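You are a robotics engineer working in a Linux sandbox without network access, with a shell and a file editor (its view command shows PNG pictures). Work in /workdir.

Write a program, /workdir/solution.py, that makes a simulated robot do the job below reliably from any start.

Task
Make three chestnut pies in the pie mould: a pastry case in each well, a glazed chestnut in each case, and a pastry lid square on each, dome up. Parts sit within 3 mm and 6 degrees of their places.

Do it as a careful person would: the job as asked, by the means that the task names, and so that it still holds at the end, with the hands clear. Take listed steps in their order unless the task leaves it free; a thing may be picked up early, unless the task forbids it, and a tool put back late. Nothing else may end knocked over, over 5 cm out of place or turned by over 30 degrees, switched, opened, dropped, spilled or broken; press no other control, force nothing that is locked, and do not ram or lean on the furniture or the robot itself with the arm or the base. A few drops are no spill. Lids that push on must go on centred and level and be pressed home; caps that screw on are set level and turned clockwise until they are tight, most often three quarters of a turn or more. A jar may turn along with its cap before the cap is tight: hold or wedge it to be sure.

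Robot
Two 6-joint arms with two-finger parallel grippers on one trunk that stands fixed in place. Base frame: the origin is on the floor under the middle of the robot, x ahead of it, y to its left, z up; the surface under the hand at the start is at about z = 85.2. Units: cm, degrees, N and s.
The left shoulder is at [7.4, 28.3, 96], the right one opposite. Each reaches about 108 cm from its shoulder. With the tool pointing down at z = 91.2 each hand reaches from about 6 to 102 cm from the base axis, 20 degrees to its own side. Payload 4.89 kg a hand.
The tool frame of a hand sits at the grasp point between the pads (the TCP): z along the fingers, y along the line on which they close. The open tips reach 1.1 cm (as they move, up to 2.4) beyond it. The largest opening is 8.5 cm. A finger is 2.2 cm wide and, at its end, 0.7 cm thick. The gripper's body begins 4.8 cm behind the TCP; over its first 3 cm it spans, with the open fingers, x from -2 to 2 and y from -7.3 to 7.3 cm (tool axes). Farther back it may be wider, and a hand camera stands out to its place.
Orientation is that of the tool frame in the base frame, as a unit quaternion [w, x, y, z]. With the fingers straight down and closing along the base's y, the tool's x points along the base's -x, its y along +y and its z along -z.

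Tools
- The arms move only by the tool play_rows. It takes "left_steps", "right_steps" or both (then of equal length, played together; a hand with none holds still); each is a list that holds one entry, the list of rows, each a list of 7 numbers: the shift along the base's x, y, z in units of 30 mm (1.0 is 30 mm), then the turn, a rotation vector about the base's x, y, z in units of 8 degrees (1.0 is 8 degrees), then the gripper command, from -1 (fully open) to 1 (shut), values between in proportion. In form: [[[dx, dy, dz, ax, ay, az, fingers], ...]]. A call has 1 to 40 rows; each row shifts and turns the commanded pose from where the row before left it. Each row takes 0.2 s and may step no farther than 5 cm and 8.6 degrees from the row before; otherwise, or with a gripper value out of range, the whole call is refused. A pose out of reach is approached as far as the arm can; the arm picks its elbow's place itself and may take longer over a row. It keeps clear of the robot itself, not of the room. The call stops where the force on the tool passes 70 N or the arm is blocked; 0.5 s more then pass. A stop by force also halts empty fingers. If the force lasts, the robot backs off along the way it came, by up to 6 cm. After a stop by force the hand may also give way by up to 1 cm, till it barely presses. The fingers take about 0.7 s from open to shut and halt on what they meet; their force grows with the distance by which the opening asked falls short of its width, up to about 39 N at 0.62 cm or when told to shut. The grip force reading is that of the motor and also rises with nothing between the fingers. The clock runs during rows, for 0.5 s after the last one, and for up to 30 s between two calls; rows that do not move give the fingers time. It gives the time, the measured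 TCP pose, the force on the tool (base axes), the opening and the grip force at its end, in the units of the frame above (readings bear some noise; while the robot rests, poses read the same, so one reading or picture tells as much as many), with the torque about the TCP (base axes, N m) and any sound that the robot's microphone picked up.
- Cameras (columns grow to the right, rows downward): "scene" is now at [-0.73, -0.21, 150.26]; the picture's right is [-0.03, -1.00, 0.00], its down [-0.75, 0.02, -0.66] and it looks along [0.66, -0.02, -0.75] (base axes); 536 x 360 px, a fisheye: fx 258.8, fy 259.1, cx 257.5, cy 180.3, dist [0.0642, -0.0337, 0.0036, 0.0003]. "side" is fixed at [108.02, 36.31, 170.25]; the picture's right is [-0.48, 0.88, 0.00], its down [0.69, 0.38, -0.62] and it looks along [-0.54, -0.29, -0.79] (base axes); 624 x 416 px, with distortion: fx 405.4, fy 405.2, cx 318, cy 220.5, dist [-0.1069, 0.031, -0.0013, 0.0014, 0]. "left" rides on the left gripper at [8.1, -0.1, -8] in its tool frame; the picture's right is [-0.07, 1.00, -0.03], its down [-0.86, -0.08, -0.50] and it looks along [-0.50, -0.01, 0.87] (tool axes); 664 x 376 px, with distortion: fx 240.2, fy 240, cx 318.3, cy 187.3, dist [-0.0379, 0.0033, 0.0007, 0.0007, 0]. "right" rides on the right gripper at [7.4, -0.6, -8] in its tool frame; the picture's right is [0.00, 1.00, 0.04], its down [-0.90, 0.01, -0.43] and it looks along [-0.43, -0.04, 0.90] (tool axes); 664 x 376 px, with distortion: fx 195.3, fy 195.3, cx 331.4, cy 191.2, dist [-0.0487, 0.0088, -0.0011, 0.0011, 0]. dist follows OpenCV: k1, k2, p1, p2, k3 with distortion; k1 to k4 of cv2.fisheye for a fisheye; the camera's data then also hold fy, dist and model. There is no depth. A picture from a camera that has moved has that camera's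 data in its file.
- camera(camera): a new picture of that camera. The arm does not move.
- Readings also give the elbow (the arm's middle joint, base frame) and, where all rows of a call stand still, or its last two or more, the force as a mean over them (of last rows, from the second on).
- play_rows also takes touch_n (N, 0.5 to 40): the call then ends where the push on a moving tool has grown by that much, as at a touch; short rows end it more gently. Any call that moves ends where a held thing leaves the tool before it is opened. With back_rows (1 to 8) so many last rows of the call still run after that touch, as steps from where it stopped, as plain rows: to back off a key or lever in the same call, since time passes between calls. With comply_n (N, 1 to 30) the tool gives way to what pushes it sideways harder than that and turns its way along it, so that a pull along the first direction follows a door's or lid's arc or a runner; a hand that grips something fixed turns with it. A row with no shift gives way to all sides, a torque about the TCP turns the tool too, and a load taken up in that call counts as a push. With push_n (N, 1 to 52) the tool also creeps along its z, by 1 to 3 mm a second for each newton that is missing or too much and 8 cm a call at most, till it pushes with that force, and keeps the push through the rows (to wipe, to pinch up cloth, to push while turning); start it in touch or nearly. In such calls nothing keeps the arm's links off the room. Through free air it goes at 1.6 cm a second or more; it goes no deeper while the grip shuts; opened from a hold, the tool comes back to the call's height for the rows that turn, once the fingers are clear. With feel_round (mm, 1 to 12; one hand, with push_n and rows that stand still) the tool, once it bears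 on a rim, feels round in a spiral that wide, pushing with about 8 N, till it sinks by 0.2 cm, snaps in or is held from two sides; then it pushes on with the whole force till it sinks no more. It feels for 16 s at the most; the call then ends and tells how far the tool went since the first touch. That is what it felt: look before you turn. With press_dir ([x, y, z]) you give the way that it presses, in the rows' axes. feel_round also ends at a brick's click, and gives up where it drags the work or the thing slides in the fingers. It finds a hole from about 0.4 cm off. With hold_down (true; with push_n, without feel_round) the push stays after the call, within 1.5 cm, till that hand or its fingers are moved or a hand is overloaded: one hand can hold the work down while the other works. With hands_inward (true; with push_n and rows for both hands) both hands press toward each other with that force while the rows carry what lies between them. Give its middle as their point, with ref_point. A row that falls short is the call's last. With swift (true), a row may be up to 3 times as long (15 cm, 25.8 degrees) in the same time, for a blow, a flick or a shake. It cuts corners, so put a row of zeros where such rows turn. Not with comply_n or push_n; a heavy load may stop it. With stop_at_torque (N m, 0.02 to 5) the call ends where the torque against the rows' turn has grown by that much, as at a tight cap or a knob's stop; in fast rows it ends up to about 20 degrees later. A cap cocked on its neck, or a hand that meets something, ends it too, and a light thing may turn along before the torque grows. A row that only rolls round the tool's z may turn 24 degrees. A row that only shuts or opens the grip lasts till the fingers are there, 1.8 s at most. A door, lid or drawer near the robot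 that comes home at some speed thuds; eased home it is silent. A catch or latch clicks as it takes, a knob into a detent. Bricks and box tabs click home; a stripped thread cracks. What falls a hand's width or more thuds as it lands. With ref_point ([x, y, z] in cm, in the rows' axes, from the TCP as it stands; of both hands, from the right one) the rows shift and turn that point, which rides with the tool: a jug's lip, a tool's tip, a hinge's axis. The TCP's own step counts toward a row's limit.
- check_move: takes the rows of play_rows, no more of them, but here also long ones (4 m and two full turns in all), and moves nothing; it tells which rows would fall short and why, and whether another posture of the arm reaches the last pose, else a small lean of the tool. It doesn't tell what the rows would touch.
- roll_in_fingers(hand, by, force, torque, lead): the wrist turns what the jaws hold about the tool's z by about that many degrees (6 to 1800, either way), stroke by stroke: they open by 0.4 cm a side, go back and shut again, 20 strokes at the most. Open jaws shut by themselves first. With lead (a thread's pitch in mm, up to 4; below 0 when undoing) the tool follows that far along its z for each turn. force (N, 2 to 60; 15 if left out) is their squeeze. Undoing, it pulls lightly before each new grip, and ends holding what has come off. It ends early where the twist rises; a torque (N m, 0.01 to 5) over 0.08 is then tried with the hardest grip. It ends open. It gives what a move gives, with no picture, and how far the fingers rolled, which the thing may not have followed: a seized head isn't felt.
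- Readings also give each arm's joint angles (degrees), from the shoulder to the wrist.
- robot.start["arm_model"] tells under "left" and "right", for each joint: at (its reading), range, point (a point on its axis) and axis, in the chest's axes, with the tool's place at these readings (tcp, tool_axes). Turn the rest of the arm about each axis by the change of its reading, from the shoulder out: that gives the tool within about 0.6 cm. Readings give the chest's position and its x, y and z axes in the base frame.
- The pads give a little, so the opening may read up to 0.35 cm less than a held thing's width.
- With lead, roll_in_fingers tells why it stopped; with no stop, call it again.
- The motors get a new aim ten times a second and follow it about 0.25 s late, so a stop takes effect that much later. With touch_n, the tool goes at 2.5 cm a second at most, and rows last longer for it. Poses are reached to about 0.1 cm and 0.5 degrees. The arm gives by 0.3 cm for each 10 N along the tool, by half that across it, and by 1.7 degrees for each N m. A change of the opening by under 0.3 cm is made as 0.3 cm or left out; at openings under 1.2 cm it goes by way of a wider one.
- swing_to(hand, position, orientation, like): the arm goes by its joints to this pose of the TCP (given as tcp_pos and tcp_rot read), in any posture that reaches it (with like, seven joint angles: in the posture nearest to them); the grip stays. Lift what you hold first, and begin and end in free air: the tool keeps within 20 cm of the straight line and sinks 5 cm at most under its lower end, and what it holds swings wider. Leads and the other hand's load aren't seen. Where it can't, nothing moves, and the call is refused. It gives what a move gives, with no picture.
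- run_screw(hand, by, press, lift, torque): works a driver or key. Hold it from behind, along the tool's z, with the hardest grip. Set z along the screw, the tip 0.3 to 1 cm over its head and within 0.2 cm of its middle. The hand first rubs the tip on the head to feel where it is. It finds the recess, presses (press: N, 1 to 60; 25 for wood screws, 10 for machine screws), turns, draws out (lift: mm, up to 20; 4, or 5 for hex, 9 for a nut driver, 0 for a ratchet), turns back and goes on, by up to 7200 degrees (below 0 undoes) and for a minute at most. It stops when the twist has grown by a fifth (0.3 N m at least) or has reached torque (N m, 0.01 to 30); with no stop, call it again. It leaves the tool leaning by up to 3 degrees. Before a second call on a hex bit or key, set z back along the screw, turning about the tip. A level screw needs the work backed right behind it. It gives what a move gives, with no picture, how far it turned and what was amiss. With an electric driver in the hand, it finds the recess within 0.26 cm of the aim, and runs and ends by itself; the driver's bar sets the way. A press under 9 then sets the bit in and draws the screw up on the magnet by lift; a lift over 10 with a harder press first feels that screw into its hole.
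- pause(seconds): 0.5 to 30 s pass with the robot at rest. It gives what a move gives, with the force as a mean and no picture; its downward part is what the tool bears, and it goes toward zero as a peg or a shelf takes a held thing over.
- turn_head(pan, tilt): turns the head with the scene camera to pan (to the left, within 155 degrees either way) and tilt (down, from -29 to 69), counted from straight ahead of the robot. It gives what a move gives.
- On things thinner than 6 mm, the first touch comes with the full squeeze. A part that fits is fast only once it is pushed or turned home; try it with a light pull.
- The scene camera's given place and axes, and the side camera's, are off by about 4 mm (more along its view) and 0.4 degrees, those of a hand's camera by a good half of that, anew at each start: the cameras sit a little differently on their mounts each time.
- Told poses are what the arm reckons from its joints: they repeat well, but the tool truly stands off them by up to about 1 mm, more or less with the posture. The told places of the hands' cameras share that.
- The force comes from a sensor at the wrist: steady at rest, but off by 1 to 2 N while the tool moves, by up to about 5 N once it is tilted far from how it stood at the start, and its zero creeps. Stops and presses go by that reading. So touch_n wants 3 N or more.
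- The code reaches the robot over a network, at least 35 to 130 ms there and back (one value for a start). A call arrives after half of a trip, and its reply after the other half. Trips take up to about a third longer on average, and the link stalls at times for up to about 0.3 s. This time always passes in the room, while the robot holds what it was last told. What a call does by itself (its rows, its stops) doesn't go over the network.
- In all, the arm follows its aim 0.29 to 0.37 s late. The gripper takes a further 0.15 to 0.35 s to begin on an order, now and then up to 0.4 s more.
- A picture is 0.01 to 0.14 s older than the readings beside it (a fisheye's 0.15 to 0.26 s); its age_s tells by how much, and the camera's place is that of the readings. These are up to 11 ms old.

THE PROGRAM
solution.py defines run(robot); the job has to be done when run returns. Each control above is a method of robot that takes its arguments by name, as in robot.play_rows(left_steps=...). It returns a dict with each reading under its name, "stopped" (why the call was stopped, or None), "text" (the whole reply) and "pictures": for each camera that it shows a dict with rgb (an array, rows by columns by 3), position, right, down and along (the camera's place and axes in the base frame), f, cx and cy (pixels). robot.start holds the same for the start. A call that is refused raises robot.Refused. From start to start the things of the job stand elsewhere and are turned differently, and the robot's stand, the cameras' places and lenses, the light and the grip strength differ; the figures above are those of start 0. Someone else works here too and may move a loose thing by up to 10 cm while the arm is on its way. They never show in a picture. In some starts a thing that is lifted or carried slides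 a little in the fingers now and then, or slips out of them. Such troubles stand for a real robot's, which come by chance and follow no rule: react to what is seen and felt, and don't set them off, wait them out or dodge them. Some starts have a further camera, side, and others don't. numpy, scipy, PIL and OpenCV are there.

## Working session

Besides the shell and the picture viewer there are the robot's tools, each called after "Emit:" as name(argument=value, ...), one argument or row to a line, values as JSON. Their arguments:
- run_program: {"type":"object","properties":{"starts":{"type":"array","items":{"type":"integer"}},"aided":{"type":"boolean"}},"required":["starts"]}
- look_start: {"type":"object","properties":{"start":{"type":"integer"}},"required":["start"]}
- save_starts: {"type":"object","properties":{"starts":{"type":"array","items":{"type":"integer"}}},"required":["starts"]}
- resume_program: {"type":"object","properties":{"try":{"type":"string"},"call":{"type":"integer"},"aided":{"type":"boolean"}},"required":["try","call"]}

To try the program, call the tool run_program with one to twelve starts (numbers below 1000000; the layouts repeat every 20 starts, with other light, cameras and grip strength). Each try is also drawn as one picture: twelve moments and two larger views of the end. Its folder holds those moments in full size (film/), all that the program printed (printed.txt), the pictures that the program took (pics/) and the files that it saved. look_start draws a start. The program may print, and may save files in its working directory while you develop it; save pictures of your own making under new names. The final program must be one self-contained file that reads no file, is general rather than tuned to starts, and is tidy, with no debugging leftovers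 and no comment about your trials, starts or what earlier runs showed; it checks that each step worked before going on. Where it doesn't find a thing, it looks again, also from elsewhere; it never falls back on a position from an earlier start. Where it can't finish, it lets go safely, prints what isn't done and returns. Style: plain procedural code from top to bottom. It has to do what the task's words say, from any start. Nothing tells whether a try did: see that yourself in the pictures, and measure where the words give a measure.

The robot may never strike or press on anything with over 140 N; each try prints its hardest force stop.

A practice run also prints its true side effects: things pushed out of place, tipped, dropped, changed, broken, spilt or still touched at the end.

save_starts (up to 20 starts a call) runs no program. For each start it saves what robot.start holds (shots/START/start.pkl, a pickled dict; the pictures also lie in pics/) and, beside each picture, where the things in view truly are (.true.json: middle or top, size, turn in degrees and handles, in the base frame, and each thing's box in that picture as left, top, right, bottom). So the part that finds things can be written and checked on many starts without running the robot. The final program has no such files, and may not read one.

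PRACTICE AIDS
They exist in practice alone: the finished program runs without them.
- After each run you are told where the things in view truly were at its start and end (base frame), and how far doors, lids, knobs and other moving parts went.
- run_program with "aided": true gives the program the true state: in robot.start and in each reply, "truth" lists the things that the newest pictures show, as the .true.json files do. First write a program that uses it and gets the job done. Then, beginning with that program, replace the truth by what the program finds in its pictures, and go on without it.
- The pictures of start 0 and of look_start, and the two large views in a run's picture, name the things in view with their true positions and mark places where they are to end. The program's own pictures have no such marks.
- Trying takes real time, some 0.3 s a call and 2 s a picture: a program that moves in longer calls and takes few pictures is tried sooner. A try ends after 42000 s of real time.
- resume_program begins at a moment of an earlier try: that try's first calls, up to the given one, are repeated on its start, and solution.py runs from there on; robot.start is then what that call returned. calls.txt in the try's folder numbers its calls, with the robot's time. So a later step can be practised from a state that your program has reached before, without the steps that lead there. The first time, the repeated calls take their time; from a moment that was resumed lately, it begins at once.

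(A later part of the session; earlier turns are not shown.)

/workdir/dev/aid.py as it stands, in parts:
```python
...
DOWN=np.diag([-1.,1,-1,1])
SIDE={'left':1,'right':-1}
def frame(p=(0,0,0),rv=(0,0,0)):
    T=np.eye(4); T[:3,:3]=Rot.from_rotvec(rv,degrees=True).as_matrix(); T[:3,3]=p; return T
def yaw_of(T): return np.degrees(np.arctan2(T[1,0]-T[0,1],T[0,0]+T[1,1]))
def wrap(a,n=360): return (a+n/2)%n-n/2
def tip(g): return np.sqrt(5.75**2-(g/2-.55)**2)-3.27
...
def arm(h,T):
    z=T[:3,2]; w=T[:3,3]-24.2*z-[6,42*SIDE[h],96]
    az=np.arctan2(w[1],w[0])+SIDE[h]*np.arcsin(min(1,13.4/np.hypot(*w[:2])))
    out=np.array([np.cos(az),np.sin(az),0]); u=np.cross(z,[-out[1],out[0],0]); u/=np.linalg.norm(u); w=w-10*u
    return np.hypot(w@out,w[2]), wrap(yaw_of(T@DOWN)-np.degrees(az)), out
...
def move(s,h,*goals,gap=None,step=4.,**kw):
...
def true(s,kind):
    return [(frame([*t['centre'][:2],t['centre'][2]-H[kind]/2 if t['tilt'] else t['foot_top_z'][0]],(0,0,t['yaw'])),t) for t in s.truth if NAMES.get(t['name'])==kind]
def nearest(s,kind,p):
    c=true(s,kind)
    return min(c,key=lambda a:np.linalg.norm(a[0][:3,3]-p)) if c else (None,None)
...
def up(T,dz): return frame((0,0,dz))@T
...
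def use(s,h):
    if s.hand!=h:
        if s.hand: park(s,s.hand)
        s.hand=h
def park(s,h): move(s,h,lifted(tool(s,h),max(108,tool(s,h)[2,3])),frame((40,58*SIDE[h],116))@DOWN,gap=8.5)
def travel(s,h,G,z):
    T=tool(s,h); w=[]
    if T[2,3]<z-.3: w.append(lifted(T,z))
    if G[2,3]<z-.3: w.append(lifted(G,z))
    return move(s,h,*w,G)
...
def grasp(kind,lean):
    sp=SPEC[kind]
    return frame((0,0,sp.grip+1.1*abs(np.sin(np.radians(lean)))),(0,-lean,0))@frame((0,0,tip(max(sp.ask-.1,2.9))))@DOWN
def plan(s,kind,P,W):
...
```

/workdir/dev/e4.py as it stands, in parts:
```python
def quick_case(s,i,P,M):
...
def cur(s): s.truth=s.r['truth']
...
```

Emit:
run_program(
  starts=[0,20],
  aided=true,
)

```text
start 0: the program ran to its end; ended at 489 s after 303 calls; force stops 0; side effects: none; picture: runs/016_start0/film.png
truly, at the start (base frame, cm): pie mould middle [61.5, -2.7, 86.3], turned 35.0 degrees; pastry case middle [79.7, 35.4, 86.7], turned -47.0 degrees; glazed chestnut middle [52.4, 9.7, 86.8], turned 168.0 degrees; pastry lid middle [77.1, 16.1, 86.7], turned 85.0 degrees; pastry case middle [61.2, 16.4, 86.7], turned 159.0 degrees; glazed chestnut middle [51.1, 16.3, 86.8], turned 10.0 degrees; pastry lid middle [39.0, -8.6, 86.7], turned 106.0 degrees; pastry case middle [35.5, -0.9, 87.3], turned 52.0 degrees; glazed chestnut middle [46.2, 13.3, 86.8], turned -117.0 degrees; pastry lid middle [41.4, -18.1, 86.7], turned 159.0 degrees; shallow chestnut dish middle [49.4, 12.3, 86.0], turned 28.0 degrees; blue board middle [71.0, 22.1, 85.5], turned 50.0 degrees; green board middle [40.1, -8.9, 85.5], turned 21.0 degrees; large pan support middle [84.3, -33.9, 87.9], turned 18.0 degrees; small pan support middle [84.8,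 -11.9, 87.9], turned 75.0 degrees
truly, at the end (base frame, cm): pie mould middle [61.5, -2.7, 86.3], turned 35.0 degrees; pastry case middle [79.7, 35.4, 86.7], turned -47.0 degrees; glazed chestnut middle [68.0, 24.6, 86.9], turned -179.0 degrees; pastry lid middle [77.1, 16.1, 86.7], turned 85.0 degrees; pastry case middle [61.2, 16.4, 86.7], turned 159.0 degrees; glazed chestnut middle [51.1, 16.3, 86.8], turned 10.0 degrees; pastry lid middle [39.0, -8.6, 86.7], turned 106.0 degrees; pastry case middle [35.5, -0.9, 87.3], turned 52.0 degrees; glazed chestnut middle [46.2, 13.3, 86.8], turned -117.0 degrees; pastry lid middle [41.4, -18.1, 86.7], turned 159.0 degrees; blue board middle [71.0, 22.1, 85.5], turned 50.0 degrees; shallow chestnut dish middle [49.4, 12.3, 86.0], turned 28.0 degrees; scale power button middle [91.8, 22.1, 87.0], slid to -0.0 (shut 0.0, open 0.2); kitchen scale middle [92.7, 28.7, 86.3], turned 43.0 degrees; scale tare button middle [98.4, 29.3, 87.0], slid to -0.0 (shut 0.0, open 0.2); small pan support middle [84.8, -11.9, 87.9], turned 75.0 degrees
truly, parts that move: scale power button slides from 0 (shut) to 2 (open) mm: -0 at the start, -0 to -0 on the way, -0 at the end; scale tare button slides from 0 (shut) to 2 (open) mm: -0 at the start, -0 to -0 on the way, -0 at the end
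0.7 0 0 2.85 (0.1 -0.4 t1) (0.2 -0.7 t1) (0.3 -0.5 t0) (0.2 -0.4 t0) (0.5 -0.4 t1) (0.1 -0.2 t0)
0.7 4 0 2.89 (0.0 0.0 t4) (0.0 0.0 t4) (0.3 0.1 t4) (0.3 0.1 t4) (0.3 0.1 t4) (0.0 0.0 t3)
0.7 8 0 2.85 (-0.0 0.4 t8) (0.1 0.3 t8) (-0.0 0.3 t8) (-0.0 0.4 t8) (0.1 0.3 t8) (-0.0 0.5 t7)
0.7 -4 0 2.89 (0.1 -0.2 t4) (-0.0 0.4 t4) (0.0 -0.6 t4) (0.1 -0.6 t5) (0.3 -0.6 t4) (0.0 -0.2 t4)
0.7 -8 0 2.89 (0.1 -0.3 t8) (0.1 -0.5 t9) (0.2 -0.5 t8) (0.1 -0.3 t8) (0.0 -0.3 t8) (0.1 -0.3 t8)
0.7 -12 0 2.89 (0.0 -0.4 t12) (0.1 -0.6 t12) (-0.0 0.3 t12) (0.1 -0.6 t12) (0.0 -0.7 t13) (0.1 -0.4 t13)
0.85 0 0 2.81 (0.1 0.0 t0) (0.1 -0.1 t0) (0.2 -0.2 t0) (0.1 -0.1 t0) (0.1 -0.4 t0) (0.0 -0.2 t0)
0.85 -6 0 2.81 (0.1 -0.3 t6) (0.1 -0.7 t6) (0.1 -0.3 t7) (0.2 -0.6 t7) (0.0 -0.4 t6) (0.1 -0.4 t6)
0.55 0 0 2.89 (-0.0 0.4 t0) (-0.0 0.4 t0) (0.1 0.3 t0) (-0.0 0.3 t1) (-0.0 0.3 t0) (-0.0 0.4 t0)
1.0 0 0 2.74 (0.0 0.0 t0) (0.1 0.0 t0) (0.1 0.1 t0) (0.1 0.1 t0) (0.0 0.0 t0) (0.0 0.0 t0)

start 20: the program ran to its end; ended at 460 s after 303 calls; force stops 0; side effects: none; picture: runs/016_start20/film.png
truly, at the start (base frame, cm): pie mould middle [61.5, -2.7, 86.3], turned 35.0 degrees; pastry case middle [79.7, 35.4, 86.7], turned -47.0 degrees; glazed chestnut middle [52.4, 9.7, 86.8], turned 168.0 degrees; pastry lid middle [77.1, 16.1, 86.7], turned 85.0 degrees; pastry case middle [61.2, 16.4, 86.7], turned 159.0 degrees; glazed chestnut middle [51.1, 16.3, 86.8], turned 10.0 degrees; pastry lid middle [39.0, -8.6, 86.7], turned 106.0 degrees; pastry case middle [35.5, -0.9, 87.3], turned 52.0 degrees; glazed chestnut middle [46.2, 13.3, 86.8], turned -117.0 degrees; pastry lid middle [41.4, -18.1, 86.7], turned 159.0 degrees; shallow chestnut dish middle [49.4, 12.3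, 86.0], turned 28.0 degrees; blue board middle [71.1, 22.1, 85.5], turned 50.0 degrees; green board middle [40.1, -8.9, 85.5], turned 21.0 degrees; small pan support middle [84.8, -11.9, 87.9], turned 75.0 degrees; large pan support middle [84.3, -34.0, 87.9], turned 18.0 degrees
truly, at the end (base frame, cm): pie mould middle [61.5, -2.7, 86.3], turned 35.0 degrees; pastry case middle [79.7, 35.4, 86.7], turned -47.0 degrees; glazed chestnut middle [68.0, 24.2, 86.9], turned -179.0 degrees; pastry lid middle [77.1, 16.1, 86.7], turned 85.0 degrees; pastry case middle [61.2, 16.4, 86.7], turned 159.0 degrees; glazed chestnut middle [51.1, 16.3, 86.8], turned 10.0 degrees; pastry lid middle [39.0, -8.6, 86.7], turned 106.0 degrees; pastry case middle [35.5, -0.9, 87.3], turned 52.0 degrees; glazed chestnut middle [46.2, 13.3, 86.8], turned -117.0 degrees; pastry lid middle [41.4, -18.1, 86.7], turned 159.0 degrees; blue board middle [71.1, 22.1, 85.5], turned 50.0 degrees; shallow chestnut dish middle [49.4, 12.3, 86.0], turned 28.0 degrees; scale power button middle [91.8, 22.1, 87.0], slid to -0.0 (shut 0.0, open 0.2); kitchen scale middle [92.7, 28.6, 86.3], turned 43.0 degrees; scale tare button middle [98.4, 29.2, 87.0], slid to -0.0 (shut 0.0, open 0.2); small pan support middle [84.8, -11.9, 87.9], turned 75.0 degrees
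truly, parts that move: scale power button slides from 0 (shut) to 2 (open) mm: -0 at the start, -0 to -0 on the way, -0 at the end; scale tare button slides from 0 (shut) to 2 (open) mm: -0 at the start, -0 to -0 on the way, -0 at the end
0.7 0 0 2.81 (0.0 -0.1 t1) (0.3 -0.3 t0) (0.4 -0.5 t0) (0.2 -0.2 t0) (0.2 -0.1 t0) (0.2 -0.1 t0)
0.7 4 0 2.81 (0.2 0.5 t4) (0.2 0.0 t3) (0.0 0.0 t4) (0.2 0.3 t4) (0.2 0.4 t4) (0.2 0.6 t4)
0.7 8 0 2.81 (0.2 0.5 t8) (-0.0 0.5 t8) (0.0 0.0 t8) (0.1 0.4 t7) (0.1 0.4 t7) (0.1 0.4 t8)
0.7 -4 0 2.85 (0.0 -0.3 t4) (0.3 -0.6 t4) (0.3 -0.8 t4) (0.2 -0.4 t4) (0.1 -0.4 t4) (0.3 -0.6 t4)
0.7 -8 0 2.85 (0.0 -0.5 t8) (0.1 -0.5 t9) (0.1 -0.6 t8) (0.1 -0.4 t8) (0.0 -0.4 t8) (0.1 -0.3 t8)
0.7 -12 0 2.85 (0.0 -0.7 t12) (0.2 -0.4 t12) (0.1 -0.5 t12) (0.0 -0.5 t12) (0.0 -0.5 t12) (0.0 -0.5 t12)
0.85 0 0 2.77 (0.2 -0.3 t1) (0.1 0.0 t0) (0.3 -0.2 t0) (0.3 -0.1 t0) (0.2 -0.1 t0) (0.2 -0.1 t0)
0.85 -6 0 2.77 (0.2 -0.1 t0) (0.1 -0.4 t6) (0.1 -0.5 t6) (0.2 -0.5 t6) (0.2 -0.5 t0) (0.2 -0.5 t0)
0.55 0 0 2.89 (0.1 0.6 t0) (-0.0 0.7 t0) (-0.0 0.5 t0) (0.1 0.7 t1) (-0.1 0.5 t0) (-0.0 0.4 t0)
1.0 0 0 2.73 (-0.0 0.4 t0) (-0.0 0.4 t0) (-0.0 0.4 t0) (-0.0 0.4 t0) (-0.0 0.4 t0) (-0.0 0.4 t0)
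```

```bash
cd /workdir; cat > dev/e8.py <<'E'

def job(s):
    M=true(s,'mould')[0][0]; table=M[2,3]
    todo={k:[T for T,_ in true(s,k)] for k in ('case','nut','lid')}
    for h in SIDE: park(s,h)
    quick_case(s,1,todo['case'][0],M)
    cur(s); P,t=nearest(s,'nut',todo['nut'][0][:3,3]); W=nearest(s,'case',M[:3,3])[0]
    c,h,k,m,lean=plan(s,'nut',P,W); use(s,h)
    G=grasp('nut',lean); A=P@frame(rv=(0,0,90*k))@G
    travel(s,h,up(A,2),table+9); move(s,h,gap=3.6); move(s,h,A,step=.6); move(s,h,gap=2.7)
    B=W@frame((0,0,2.9-.5-.8),(0,0,90*m))@G
    travel(s,h,up(B,2),table+8); move(s,h,B,step=.6); move(s,h,gap=3.1); move(s,h,gap=2.7); move(s,h,up(B,2)); cur(s)
    Q,t=nearest(s,'nut',W[:3,3]); N=W@frame(rv=(0,0,90*round(wrap(yaw_of(Q)-yaw_of(W))/90)))
    def state():
        cur(s); Q,t=nearest(s,'nut',W[:3,3]); C=nearest(s,'case',W[:3,3])[0]
        return '(%.2f %.2f y%d t%d|case %.2f %.2f)'%(*(np.linalg.inv(N)@Q)[:2,3],wrap(yaw_of(Q)-yaw_of(N)),t['tilt'],*(np.linalg.inv(N)@C)[:2,3])
    print('start',state()); g=1.45; move(s,h,gap=g)
    for side,d in ((0,.9),(180,1.2),(180,.9),(0,1.2),(90,.7),(90,.4),(270,1.35),(270,1.0),(90,.8),(0,.9),(180,1.2)):
        def at(back,depth):
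            T=N@frame(rv=(0,0,side))@frame((back+.7+g/2,0,2.9-depth+tip(g)),(0,0,90))
            if abs(arm(h,T@DOWN)[1])>90: T=T@frame(rv=(0,0,180))
            return T@DOWN
        move(s,h,at(1.42,-.5)); move(s,h,at(1.42,.9),step=.2); F0=s.r[h+'_ft_force']; move(s,h,at(d,.9),step=.15); F1=s.r[h+'_ft_force']; a=state()
        move(s,h,at(d+.15,-.5),step=.5); print(side,d,F0,F1,a,state())
E
cat dev/aid.py dev/e4.py dev/e8.py > solution.py
```

```text
(no output)
```

Emit:
run_program(
  starts=[20,3],
  aided=true,
)

```text
start 20: the program ran to its end; ended at 139 s after 60 calls; force stops 0; side effects: none; picture: runs/017_start20/film.png
truly, at the start (base frame, cm): pie mould middle [61.5, -2.7, 86.3], turned 35.0 degrees; pastry case middle [79.7, 35.4, 86.7], turned -47.0 degrees; glazed chestnut middle [52.4, 9.7, 86.8], turned 168.0 degrees; pastry lid middle [77.1, 16.1, 86.7], turned 85.0 degrees; pastry case middle [61.2, 16.4, 86.7], turned 159.0 degrees; glazed chestnut middle [51.1, 16.3, 86.8], turned 10.0 degrees; pastry lid middle [39.0, -8.6, 86.7], turned 106.0 degrees; pastry case middle [35.5, -0.9, 87.3], turned 52.0 degrees; glazed chestnut middle [46.2, 13.3, 86.8], turned -117.0 degrees; pastry lid middle [41.4, -18.1, 86.7], turned 159.0 degrees; shallow chestnut dish middle [49.4, 12.3, 86.0], turned 28.0 degrees; blue board middle [71.1, 22.1, 85.5], turned 50.0 degrees; green board middle [40.1, -8.9, 85.5], turned 21.0 degrees; small pan support middle [84.8, -11.9, 87.9], turned 75.0 degrees; large pan support middle [84.3, -34.0, 87.9], turned 18.0 degrees
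truly, at the end (base frame, cm): pie mould middle [61.5, -2.7, 86.3], turned 35.0 degrees; pastry case middle [61.6, -2.7, 87.1], turned -55.0 degrees; glazed chestnut middle [61.9, -2.7, 87.1], turned -56.0 degrees; pastry lid middle [77.1, 16.1, 86.7], turned 85.0 degrees; pastry case middle [61.2, 16.4, 86.7], turned 159.0 degrees; glazed chestnut middle [51.2, 16.3, 86.8], turned 10.0 degrees; pastry lid middle [39.0, -8.6, 86.7], turned 106.0 degrees; pastry case middle [35.5, -0.9, 87.3], turned 52.0 degrees; glazed chestnut middle [46.2, 13.3, 86.8], turned -117.0 degrees; pastry lid middle [41.4, -18.1, 86.7], turned 159.0 degrees; shallow chestnut dish middle [49.4, 12.3, 86.0], turned 28.0 degrees; green board middle [40.1, -8.9, 85.5], turned 21.0 degrees; blue board middle [71.1, 22.1, 85.5], turned 50.0 degrees; small pan support middle [84.8, -11.9, 87.9], turned 75.0 degrees; scale power button middle [91.8, 22.1, 87.0], slid to -0.0 (shut 0.0, open 0.2); large pan support middle [84.3, -34.0, 87.9], turned 18.0 degrees
truly, parts that move: scale power button slides from 0 (shut) to 2 (open) mm: -0 at the start, -0 to -0 on the way, -0 at the end; scale tare button slides from 0 (shut) to 2 (open) mm: -0 at the start, -0 to -0 on the way, -0 at the end
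start (0.22 -0.03 y0 t0|case 0.00 0.00)
0 0.9 [-0.1, 0.3, 0.7] [0.2, -0.4, 0.3] (0.22 -0.03 y0 t0|case 0.00 0.00) (0.22 -0.03 y0 t0|case 0.00 0.00)
180 1.2 [-0.5, -0.2, 0.6] [0.0, -0.2, 0.7] (0.22 -0.03 y0 t0|case 0.00 0.00) (0.22 -0.03 y0 t0|case 0.00 0.00)
180 0.9 [-0.1, -0.2, 1.0] [0.0, 0.3, 0.3] (0.22 -0.03 y0 t0|case 0.00 0.00) (0.22 -0.03 y0 t0|case 0.00 0.00)
0 1.2 [-0.5, 0.0, 0.7] [-0.1, 0.0, 0.5] (0.22 -0.03 y0 t0|case 0.00 0.00) (0.22 -0.03 y0 t0|case 0.00 0.00)
90 0.7 [0.1, 0.2, 0.4] [0.2, 0.5, 0.0] (0.14 0.02 y0 t0|case 0.00 0.00) (0.14 0.02 y0 t0|case 0.00 0.00)
90 0.4 [-0.2, -0.1, 0.8] [0.0, 0.2, 0.1] (0.19 -0.25 y-1 t0|case -0.03 -0.22) (0.19 -0.25 y-1 t0|case -0.03 -0.22)
270 1.35 [-0.2, -0.1, 0.7] [0.4, -0.1, 0.7] (0.19 -0.25 y-1 t0|case -0.03 -0.22) (0.19 -0.25 y-1 t0|case -0.03 -0.22)
270 1.0 [-0.1, 0.5, 0.6] [-0.6, 0.0, 0.5] (0.20 0.11 y-1 t0|case -0.03 -0.22) (0.20 0.11 y-1 t0|case -0.03 -0.22)
90 0.8 [-0.2, 0.4, 0.9] [0.2, 0.6, 0.7] (0.17 0.25 y-1 t0|case 0.00 0.00) (0.17 0.25 y-1 t0|case 0.00 0.00)
0 0.9 [0.2, 0.1, 0.4] [-0.1, 0.0, 0.5] (0.17 0.25 y-1 t0|case 0.00 0.00) (0.17 0.25 y-1 t0|case 0.00 0.00)
180 1.2 [-0.1, 0.1, 0.7] [-0.2, 0.1, 0.3] (0.17 0.25 y-1 t0|case 0.00 0.00) (0.17 0.25 y-1 t0|case 0.00 0.00)

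start 3: the program ran to its end; ended at 130 s after 60 calls; force stops 0; side effects: none; picture: runs/017_start3/film.png
truly, at the start (base frame, cm): pie mould middle [69.1, -5.7, 87.1], turned 43.0 degrees; pastry case middle [69.6, 27.9, 88.0], turned 55.0 degrees; glazed chestnut middle [55.7, -2.2, 87.5], turned -118.0 degrees; pastry lid middle [46.7, -14.2, 87.5], turned 118.0 degrees; pastry case middle [53.3, -21.2, 88.0], turned -102.0 degrees; glazed chestnut middle [53.2, 2.7, 87.5], turned 172.0 degrees; pastry lid middle [64.7, 22.1, 87.5], turned 145.0 degrees; pastry case middle [82.8, 15.2, 88.0], turned 118.0 degrees; glazed chestnut middle [50.8, -1.3, 87.5], turned 43.0 degrees; pastry lid middle [40.9, -5.6, 87.5], turned -42.0 degrees; green board middle [45.6, -15.0, 86.3], turned 38.0 degrees; shallow chestnut dish middle [53.8, -1.3, 86.8], turned 49.0 degrees; blue board middle [75.0, 19.8, 86.3], turned 55.0 degrees
truly, at the end (base frame, cm): pie mould middle [69.1, -5.7, 87.1], turned 43.0 degrees; pastry case middle [69.1, -5.7, 87.8], turned 43.0 degrees; glazed chestnut middle [69.2, -5.9, 87.8], turned -137.0 degrees; pastry lid middle [46.7, -14.2, 87.5], turned 118.0 degrees; pastry case middle [53.3, -21.2, 88.0], turned -102.0 degrees; glazed chestnut middle [53.2, 2.7, 87.5], turned 172.0 degrees; pastry lid middle [64.7, 22.1, 87.5], turned 145.0 degrees; pastry case middle [82.8, 15.2, 88.0], turned 118.0 degrees; glazed chestnut middle [50.8, -1.3, 87.5], turned 43.0 degrees; pastry lid middle [40.9, -5.6, 87.5], turned -42.0 degrees; shallow chestnut dish middle [53.8, -1.3, 86.8], turned 49.0 degrees; blue board middle [75.0, 19.8, 86.3], turned 55.0 degrees; small pan support middle [95.1, -15.7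, 88.7], turned 34.0 degrees; green board middle [45.6, -15.0, 86.3], turned 38.0 degrees; scale power button middle [95.1, 20.3, 87.8], slid to -0.0 (shut 0.0, open 0.2); large pan support middle [92.5, -35.2, 88.6], turned 77.0 degrees
truly, parts that move: scale power button slides from 0 (shut) to 2 (open) mm: -0 at the start, -0 to -0 on the way, -0 at the end
start (-0.21 -0.08 y0 t0|case 0.00 0.00)
0 0.9 [0.2, 0.3, -0.3] [-0.1, 0.1, 0.5] (-0.21 -0.08 y0 t0|case 0.00 0.00) (-0.21 -0.08 y0 t0|case 0.00 0.00)
180 1.2 [-0.5, -0.1, 0.4] [0.9, 0.5, 0.0] (-0.21 -0.08 y1 t0|case 0.00 0.00) (-0.21 -0.08 y1 t0|case 0.00 0.00)
180 0.9 [0.1, -0.3, 0.6] [0.6, 0.2, -0.1] (0.07 -0.07 y1 t0|case 0.00 0.00) (0.07 -0.07 y1 t0|case 0.00 0.00)
0 1.2 [0.6, 0.0, 0.4] [-0.3, 0.7, -0.2] (0.07 -0.07 y0 t0|case 0.00 0.00) (0.07 -0.07 y0 t0|case 0.00 0.00)
90 0.7 [-0.2, 0.4, 0.4] [0.2, -0.3, 0.1] (0.07 -0.07 y0 t0|case 0.00 0.00) (0.07 -0.07 y0 t0|case 0.00 0.00)
90 0.4 [0.4, -0.1, 0.4] [1.0, -0.8, 0.0] (0.08 -0.35 y1 t0|case 0.01 -0.28) (0.08 -0.21 y0 t0|case 0.00 -0.14)
270 1.35 [0.4, 0.2, 0.4] [0.3, 0.3, -0.3] (0.08 -0.21 y0 t0|case 0.00 -0.14) (0.08 -0.21 y0 t0|case 0.00 -0.14)
270 1.0 [0.4, 0.5, 0.5] [-0.1, 0.6, 0.7] (0.14 0.15 y0 t0|case 0.00 -0.14) (0.14 0.15 y0 t0|case 0.00 -0.14)
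90 0.8 [0.0, 0.1, 0.3] [0.1, -0.1, 0.5] (0.13 0.29 y0 t0|case 0.00 0.00) (0.13 0.29 y0 t0|case 0.00 0.00)
0 0.9 [0.5, 0.4, 0.8] [0.5, 0.0, 0.2] (0.13 0.29 y0 t0|case 0.00 0.00) (0.13 0.29 y0 t0|case 0.00 0.00)
180 1.2 [0.2, 0.0, 0.5] [0.6, 0.6, -0.5] (0.06 0.21 y0 t0|case 0.00 0.00) (0.06 0.21 y0 t0|case 0.00 0.00)
```

```bash
cd /workdir; ls; ls dev v runs | head -150; wc -l dev/*.py
```

```text
dev
pics
runs
shots
solution.py
start0
v
dev:
aid.py
base.py
cam.py
e1.py
e2.py
e3.py
e4.py
e5.py
e6.py
e7.py
e8.py
reach.py

runs:
002_start8
003_start0
004_start0
005_start0
006_start0
008_start0
009_start0
010_start0
011_start0
012_start1
012_start2
012_start3
012_start6
013_start0
014_start0
015_start0
016_start0
016_start20
017_start20
017_start3

v:
a0.png
a1.png
b0.png
b1.png
e1.png
e1r.png
e2.png
e3.png
l0.png
  162 dev/aid.py
   42 dev/base.py
   26 dev/cam.py
   26 dev/e1.py
   28 dev/e2.py
   28 dev/e3.py
   26 dev/e4.py
   29 dev/e5.py
   25 dev/e6.py
   21 dev/e7.py
   24 dev/e8.py
   14 dev/reach.py
  451 total
```

```bash
cd /workdir; cat dev/aid.py; cat dev/cam.py
```

```text
import numpy as np, pickle
from types import SimpleNamespace as NS
from scipy.spatial.transform import Rotation as Rot
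DOWN=np.diag([-1.,1,-1,1])
SIDE={'left':1,'right':-1}
def frame(p=(0,0,0),rv=(0,0,0)):
    T=np.eye(4); T[:3,:3]=Rot.from_rotvec(rv,degrees=True).as_matrix(); T[:3,3]=p; return T
def yaw_of(T): return np.degrees(np.arctan2(T[1,0]-T[0,1],T[0,0]+T[1,1]))
def wrap(a,n=360): return (a+n/2)%n-n/2
def tip(g): return np.sqrt(5.75**2-(g/2-.55)**2)-3.27
def note(s,r):
    s.r.update(r)
    if r.get('stopped'): print('   STOP',r['stopped'][11:62])
    return r
def tool(s,h):
    T=frame(s.r[h+'_tcp_pos']); T[:3,:3]=Rot.from_quat(s.r[h+'_tcp_rot'],scalar_first=True).as_matrix(); return T
def arm(h,T):
    z=T[:3,2]; w=T[:3,3]-24.2*z-[6,42*SIDE[h],96]
    az=np.arctan2(w[1],w[0])+SIDE[h]*np.arcsin(min(1,13.4/np.hypot(*w[:2])))
    out=np.array([np.cos(az),np.sin(az),0]); u=np.cross(z,[-out[1],out[0],0]); u/=np.linalg.norm(u); w=w-10*u
    return np.hypot(w@out,w[2]), wrap(yaw_of(T@DOWN)-np.degrees(az)), out
def split(T):
    y=yaw_of(T@DOWN); return np.r_[T[:3,3],y,Rot.from_matrix((T@DOWN@frame(rv=(0,0,-y)))[:3,:3]).as_rotvec(degrees=True)]
def join(v): return frame(v[:3],v[4:])@frame(rv=(0,0,v[3]))@DOWN
def move(s,h,*goals,gap=None,step=4.,**kw):
    if gap is not None: s.gap[h]=gap
    g=1-2*s.gap[h]/8.5
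    path=[s.aim.get(h,tool(s,h))]
    for G in goals:
        a,b=split(path[-1]),split(G)
        n=int(np.ceil(max(1,1.55*np.linalg.norm((b-a)[:3])/step,1.55*(abs(b[3]-a[3])+np.linalg.norm((b-a)[4:]))/8.4)))
        for t in np.arange(1,n+1)/n:
            T=join(a+(b-a)*(3*t*t-2*t**3))
            for _ in range(3):
                r,_,out=arm(h,T); T[:3,3]-=max(0,r-81.0)*out
            path.append(T)
    rows=[[*map(float,(B[:3,3]-A[:3,3])/3),*map(float,Rot.from_matrix(B[:3,:3]@A[:3,:3].T).as_rotvec(degrees=True)/8),g] for A,B in zip(path,path[1:])] or [[0]*6+[g]]*2
    for i in range(0,len(rows),40):
        r=note(s,s.robot.play_rows(**{h+'_steps':[rows[i:i+40]]},**kw))
        if r['stopped']: s.aim.pop(h,None); return False
    s.aim[h]=join(.7*split(path[-1])+.3*split(tool(s,h)))
    if goals:
        e=tool(s,h)[:3,3]-path[-1][:3,3]; s.errs.append(e)
        if np.linalg.norm(e)>.25: print('   short',e.round(2),r['text'].split('clock')[0][:200])
    return True
def snap(s,h,tag):
    r=s.robot.camera(camera=h); s.truth=r['truth']
    s.shots.append(dict(tag=tag,hand=h,pic={k:v for k,v in r['pictures'][h].items() if k!='rgb'},truth=r['truth'],tool=tool(s,h) if h in SIDE else None,gap=s.r.get(h+'_finger_gap')))
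    for t in r['truth']:
        if t['name'] in NAMES:
            k=NAMES[t['name']]; s.seen.setdefault(k,[])
    return r
NAMES={'pastry case':'case','pastry lid':'lid','glazed chestnut':'nut','pie mould':'mould'}
H={'case':2.9,'lid':1.8,'nut':2.1,'mould':2.2}
def true(s,kind):
    return [(frame([*t['centre'][:2],t['centre'][2]-H[kind]/2 if t['tilt'] else t['foot_top_z'][0]],(0,0,t['yaw'])),t) for t in s.truth if NAMES.get(t['name'])==kind]
def nearest(s,kind,p):
    c=true(s,kind)
    return min(c,key=lambda a:np.linalg.norm(a[0][:3,3]-p)) if c else (None,None)
def fmt(t): return '%s y%s t%s'%(t['centre'],t['yaw'],t['tilt']) if t else None
def up(T,dz): return frame((0,0,dz))@T
def lifted(T,z): return up(T,z-T[2,3])
def view(s,h,p,roll,height):
    out=arm(h,frame(p)@DOWN)[2]; yaw=np.degrees(np.arctan2(out[1],out[0]))+roll
    T=frame(rv=(0,0,yaw))@frame((8-.27*height,0,height-8))@DOWN
    for lean in range(0,44,4):
        V=frame(p,lean*np.array([out[1],-out[0],0]))@T
        if arm(h,V)[0]<79: break
    return V
def use(s,h):
    if s.hand!=h:
        if s.hand: park(s,s.hand)
        s.hand=h
def park(s,h): move(s,h,lifted(tool(s,h),max(108,tool(s,h)[2,3])),frame((40,58*SIDE[h],116))@DOWN,gap=8.5)
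def travel(s,h,G,z):
    T=tool(s,h); w=[]
    if T[2,3]<z-.3: w.append(lifted(T,z))
    if G[2,3]<z-.3: w.append(lifted(G,z))
    return move(s,h,*w,G)
SPEC={'case':NS(w=5.6,ask=5.15,grip=2.1,seat=.35),'lid':NS(w=5.6,ask=5.15,grip=.15,seat=3.25),'nut':NS(w=3.0,ask=2.6,grip=.8,seat=2.6)}
def grasp(kind,lean):
    sp=SPEC[kind]
    return frame((0,0,sp.grip+1.1*abs(np.sin(np.radians(lean)))),(0,-lean,0))@frame((0,0,tip(max(sp.ask-.1,2.9))))@DOWN
def plan(s,kind,P,W):
    best=None
    others=[T[:3,3] for k in ('case','lid','nut') for T,_ in true(s,k) if np.linalg.norm(T[:2,3]-P[:2,3])>1]
    for h in SIDE:
      for lean in (0,5,-5,10,-10,15,-15):
        G=grasp(kind,lean)
        def cost(T):
            r,j,_=arm(h,up(T,2)); return (r>80.8)*1e3+max(0,r-72)*.3+(abs(j)>120)*1e3+abs(j)/100+(abs(yaw_of(T@DOWN))>170)*1e3
        for k in range(4):
          A=P@frame(rv=(0,0,90*k)); a=cost(A@G)
          if kind=='nut' and k%2==0: a+=10
          for sg in (-1,1):
            f=(A@[0,sg*(SPEC[kind].w/2+.9),0,1])[:3]
            for o in others: a+=20*max(0,(4.6 if kind!='nut' else 2.8)-np.linalg.norm((o-f)[:2]))
          for m in range(4):
            B=W@frame(rv=(0,0,90*m)); c=a+cost(B@G)+abs(lean)*.8+(h!=s.hand)*1+(3 if m%2!=(kind=='nut') else 0)
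            if best is None or c<best[0]: best=(c,h,k,m,lean)
    return best
def run(robot):
    s=NS(robot=robot,r=dict(robot.start),gap={'left':8.5,'right':8.5},shots=[],truth=robot.start['truth'],seen={},hand=None,errs=[],aim={})
    try: job(s)
    finally: pickle.dump(s.shots,open('shots.pkl','wb'))
def job(s):
    M=true(s,'mould')[0][0]; table=M[2,3]; T0=s.truth
    todo={k:[T for T,_ in true(s,k)] for k in ('case','nut','lid')}
    for h in SIDE: park(s,h)
    snap(s,'scene','scene')
    done=set()
    for kind in ('case','nut','lid'):
        sp=SPEC[kind]
        for i,P in enumerate(todo[kind]):
          for attempt in range(3):
            W=M@frame((8*(i-1),0,0))
            c,h,k,m,lean=plan(s,kind,P,up(W,sp.seat)); use(s,h)
            if h not in done:
                done.add(h)
                travel(s,h,view(s,h,M[:3,3]*[.85,1,1],0,40),table+14); snap(s,h,'survey')
                for roll,ht in ((0,28),(-80,22),(0,17),(80,22)):
                    travel(s,h,view(s,h,M[:3,3],roll,ht),table+9); snap(s,h,'calib')
            travel(s,h,view(s,h,P[:3,3],0,23),table+11); snap(s,h,'look')
            P2,t=nearest(s,kind,P[:3,3])
            if np.linalg.norm(P2[:3,3]-P[:3,3])>.5: print('  MOVED before look',kind,P[:3,3],fmt(t))
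            P=P2; M=true(s,'mould')[0][0] if true(s,'mould') else M
            c,h2,k,m,lean=plan(s,kind,P,up(W,sp.seat))
            if h2!=h: continue
            G=grasp(kind,lean); A=P@frame(rv=(0,0,90*k))@G
            travel(s,h,up(A,H[kind]-sp.grip+1.2),table+9); snap(s,h,'pre')
            P2,t=nearest(s,kind,P[:3,3])
            if np.linalg.norm(P2[:3,3]-P[:3,3])>.4: print('  MOVED before pre',kind,P[:3,3],fmt(t)); P=P2; continue
            move(s,h,gap=sp.w+1.0); move(s,h,A,step=1.,touch_n=4); snap(s,h,'down')
            P2,t=nearest(s,kind,P[:3,3])
            if np.linalg.norm(P2[:3,3]-P[:3,3])>.4: print('  MOVED in descent',kind,P[:3,3],fmt(t)); P=P2; continue
            move(s,h,gap=sp.ask); gp,gf=s.r[h+'_finger_gap'],s.r[h+'_finger_force']; snap(s,h,'shut')
            def held(tag):
                snap(s,h,tag); T=tool(s,h); E=T@np.linalg.inv(G); Q,t=nearest(s,kind,E[:3,3])
                d=(np.linalg.inv(E)@Q)[:3,3]; dy=wrap(yaw_of(Q)-yaw_of(E),90)
                if np.abs(d).max()>.17 or t['tilt']>2 or abs(dy)>2: print('   ',tag,'off',d.round(2),'yaw %.0f'%dy,fmt(t),'gap',s.r[h+'_finger_gap'],s.r[h+'_finger_force'],'t',s.r['clock'])
                return np.linalg.norm(d)<2.2,Q,d
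            zc=A[2,3]-P[2,3]+table+(6.3 if kind=='lid' else 4.8)
            move(s,h,lifted(A,zc),step=2); ok,P,d=held('lift')
            if ok:
                B=W@frame((0,0,sp.seat),(0,0,90*m))@G
                V=lifted(B@frame((-3.5,0,0)),zc)
                move(s,h,V,step=3); ok,P,d=held('over')
            if ok:
                M2=true(s,'mould')[0][0]
                if np.linalg.norm(M2[:3,3]-M[:3,3])>.3: print('  MOULD MOVED',M2[:3,3]-M[:3,3])
                M=M2; W=M@frame((8*(i-1),0,0))
                B=W@frame((0,0,sp.seat),(0,0,90*m))@frame(-d*(np.abs(d)>.12))@G
                move(s,h,lifted(B,zc),up(B,2.4 if kind=='case' else 1.4 if kind=='nut' else .6),step=2); ok,P,d=held('near')
            if not ok:
                move(s,h,gap=8.5); note(s,s.robot.pause(seconds=1)); snap(s,h,'lost'); P,t=nearest(s,kind,P[:3,3]); print('  LOST',kind,fmt(t),t['foot_top_z'],'table',table); continue
            move(s,h,B,step=.6); F=s.r[h+'_ft_force']; held('set')
            move(s,h,gap=sp.w+.9); move(s,h,up(B,3),step=1.5); move(s,h,view(s,h,up(W,2)[:3,3],arm(h,B)[1],17),gap=8.5); snap(s,h,'check')
            Q,t=nearest(s,kind,up(W,sp.seat)[:3,3]); M=true(s,'mould')[0][0]; d=(np.linalg.inv(M@frame((8*(i-1),0,0)))@Q)[:3,3]
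            print(kind,i,h[0],k,m,lean,'c%.0f'%c,'grip',gp,gf,'Fz',F[2],'->',d.round(2),'yaw %.0f'%wrap(yaw_of(Q)-yaw_of(M),90),'tilt',t['tilt'])
            break
    travel(s,h,view(s,h,M[:3,3],0,24),table+11); snap(s,h,'final')
    print('track',np.std(s.errs,0).round(3))
import numpy as np, cv2
def project(pic,P):
    d=np.asarray(P,float)-pic['position']
    z=np.maximum(d@pic['along'],1e-3); x=d@pic['right']/z; y=d@pic['down']/z
    k=pic['dist']; r2=x*x+y*y
    if pic['model']=='fisheye':
        r=np.sqrt(r2)+1e-9; t=np.arctan(r); t2=t*t
        s=t*(1+t2*(k[0]+t2*(k[1]+t2*(k[2]+t2*k[3]))))/r
        u,v=x*s,y*s
    else:
        r2=np.minimum(r2,6); s=1+r2*(k[0]+r2*(k[1]+r2*k[4]))
        u=x*s+2*k[2]*x*y+k[3]*(r2+2*x*x); v=y*s+k[2]*(r2+2*y*y)+2*k[3]*x*y
    return np.stack([pic['f']*u+pic['cx'],pic['fy']*v+pic['cy']],-1)
def rectify(pic,o,ex,ey,hx,hy,res):
    a=np.arange(-hx,hx+1e-6,res); b=np.arange(-hy,hy+1e-6,res)
    P=np.asarray(o)+a[None,:,None]*np.asarray(ex)+b[:,None,None]*np.asarray(ey)
    uv=project(pic,P).astype(np.float32)
    return cv2.remap(pic['rgb'],uv[...,0],uv[...,1],cv2.INTER_CUBIC)
def grid(im,res,step=1):
    im=im.copy(); h,w=im.shape[:2]; n=int(round(step/res))
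    for x in range((w//2)%n,w,n):
        for y in range((h//2)%n,h,n): cv2.circle(im,(x,y),1,(255,0,0),-1)
    cv2.circle(im,(w//2,h//2),3,(0,255,0),-1)
    return im
def ax(yaw):
    a=np.radians(yaw); return np.array([np.cos(a),np.sin(a),0]),np.array([np.sin(a),-np.cos(a),0])
```

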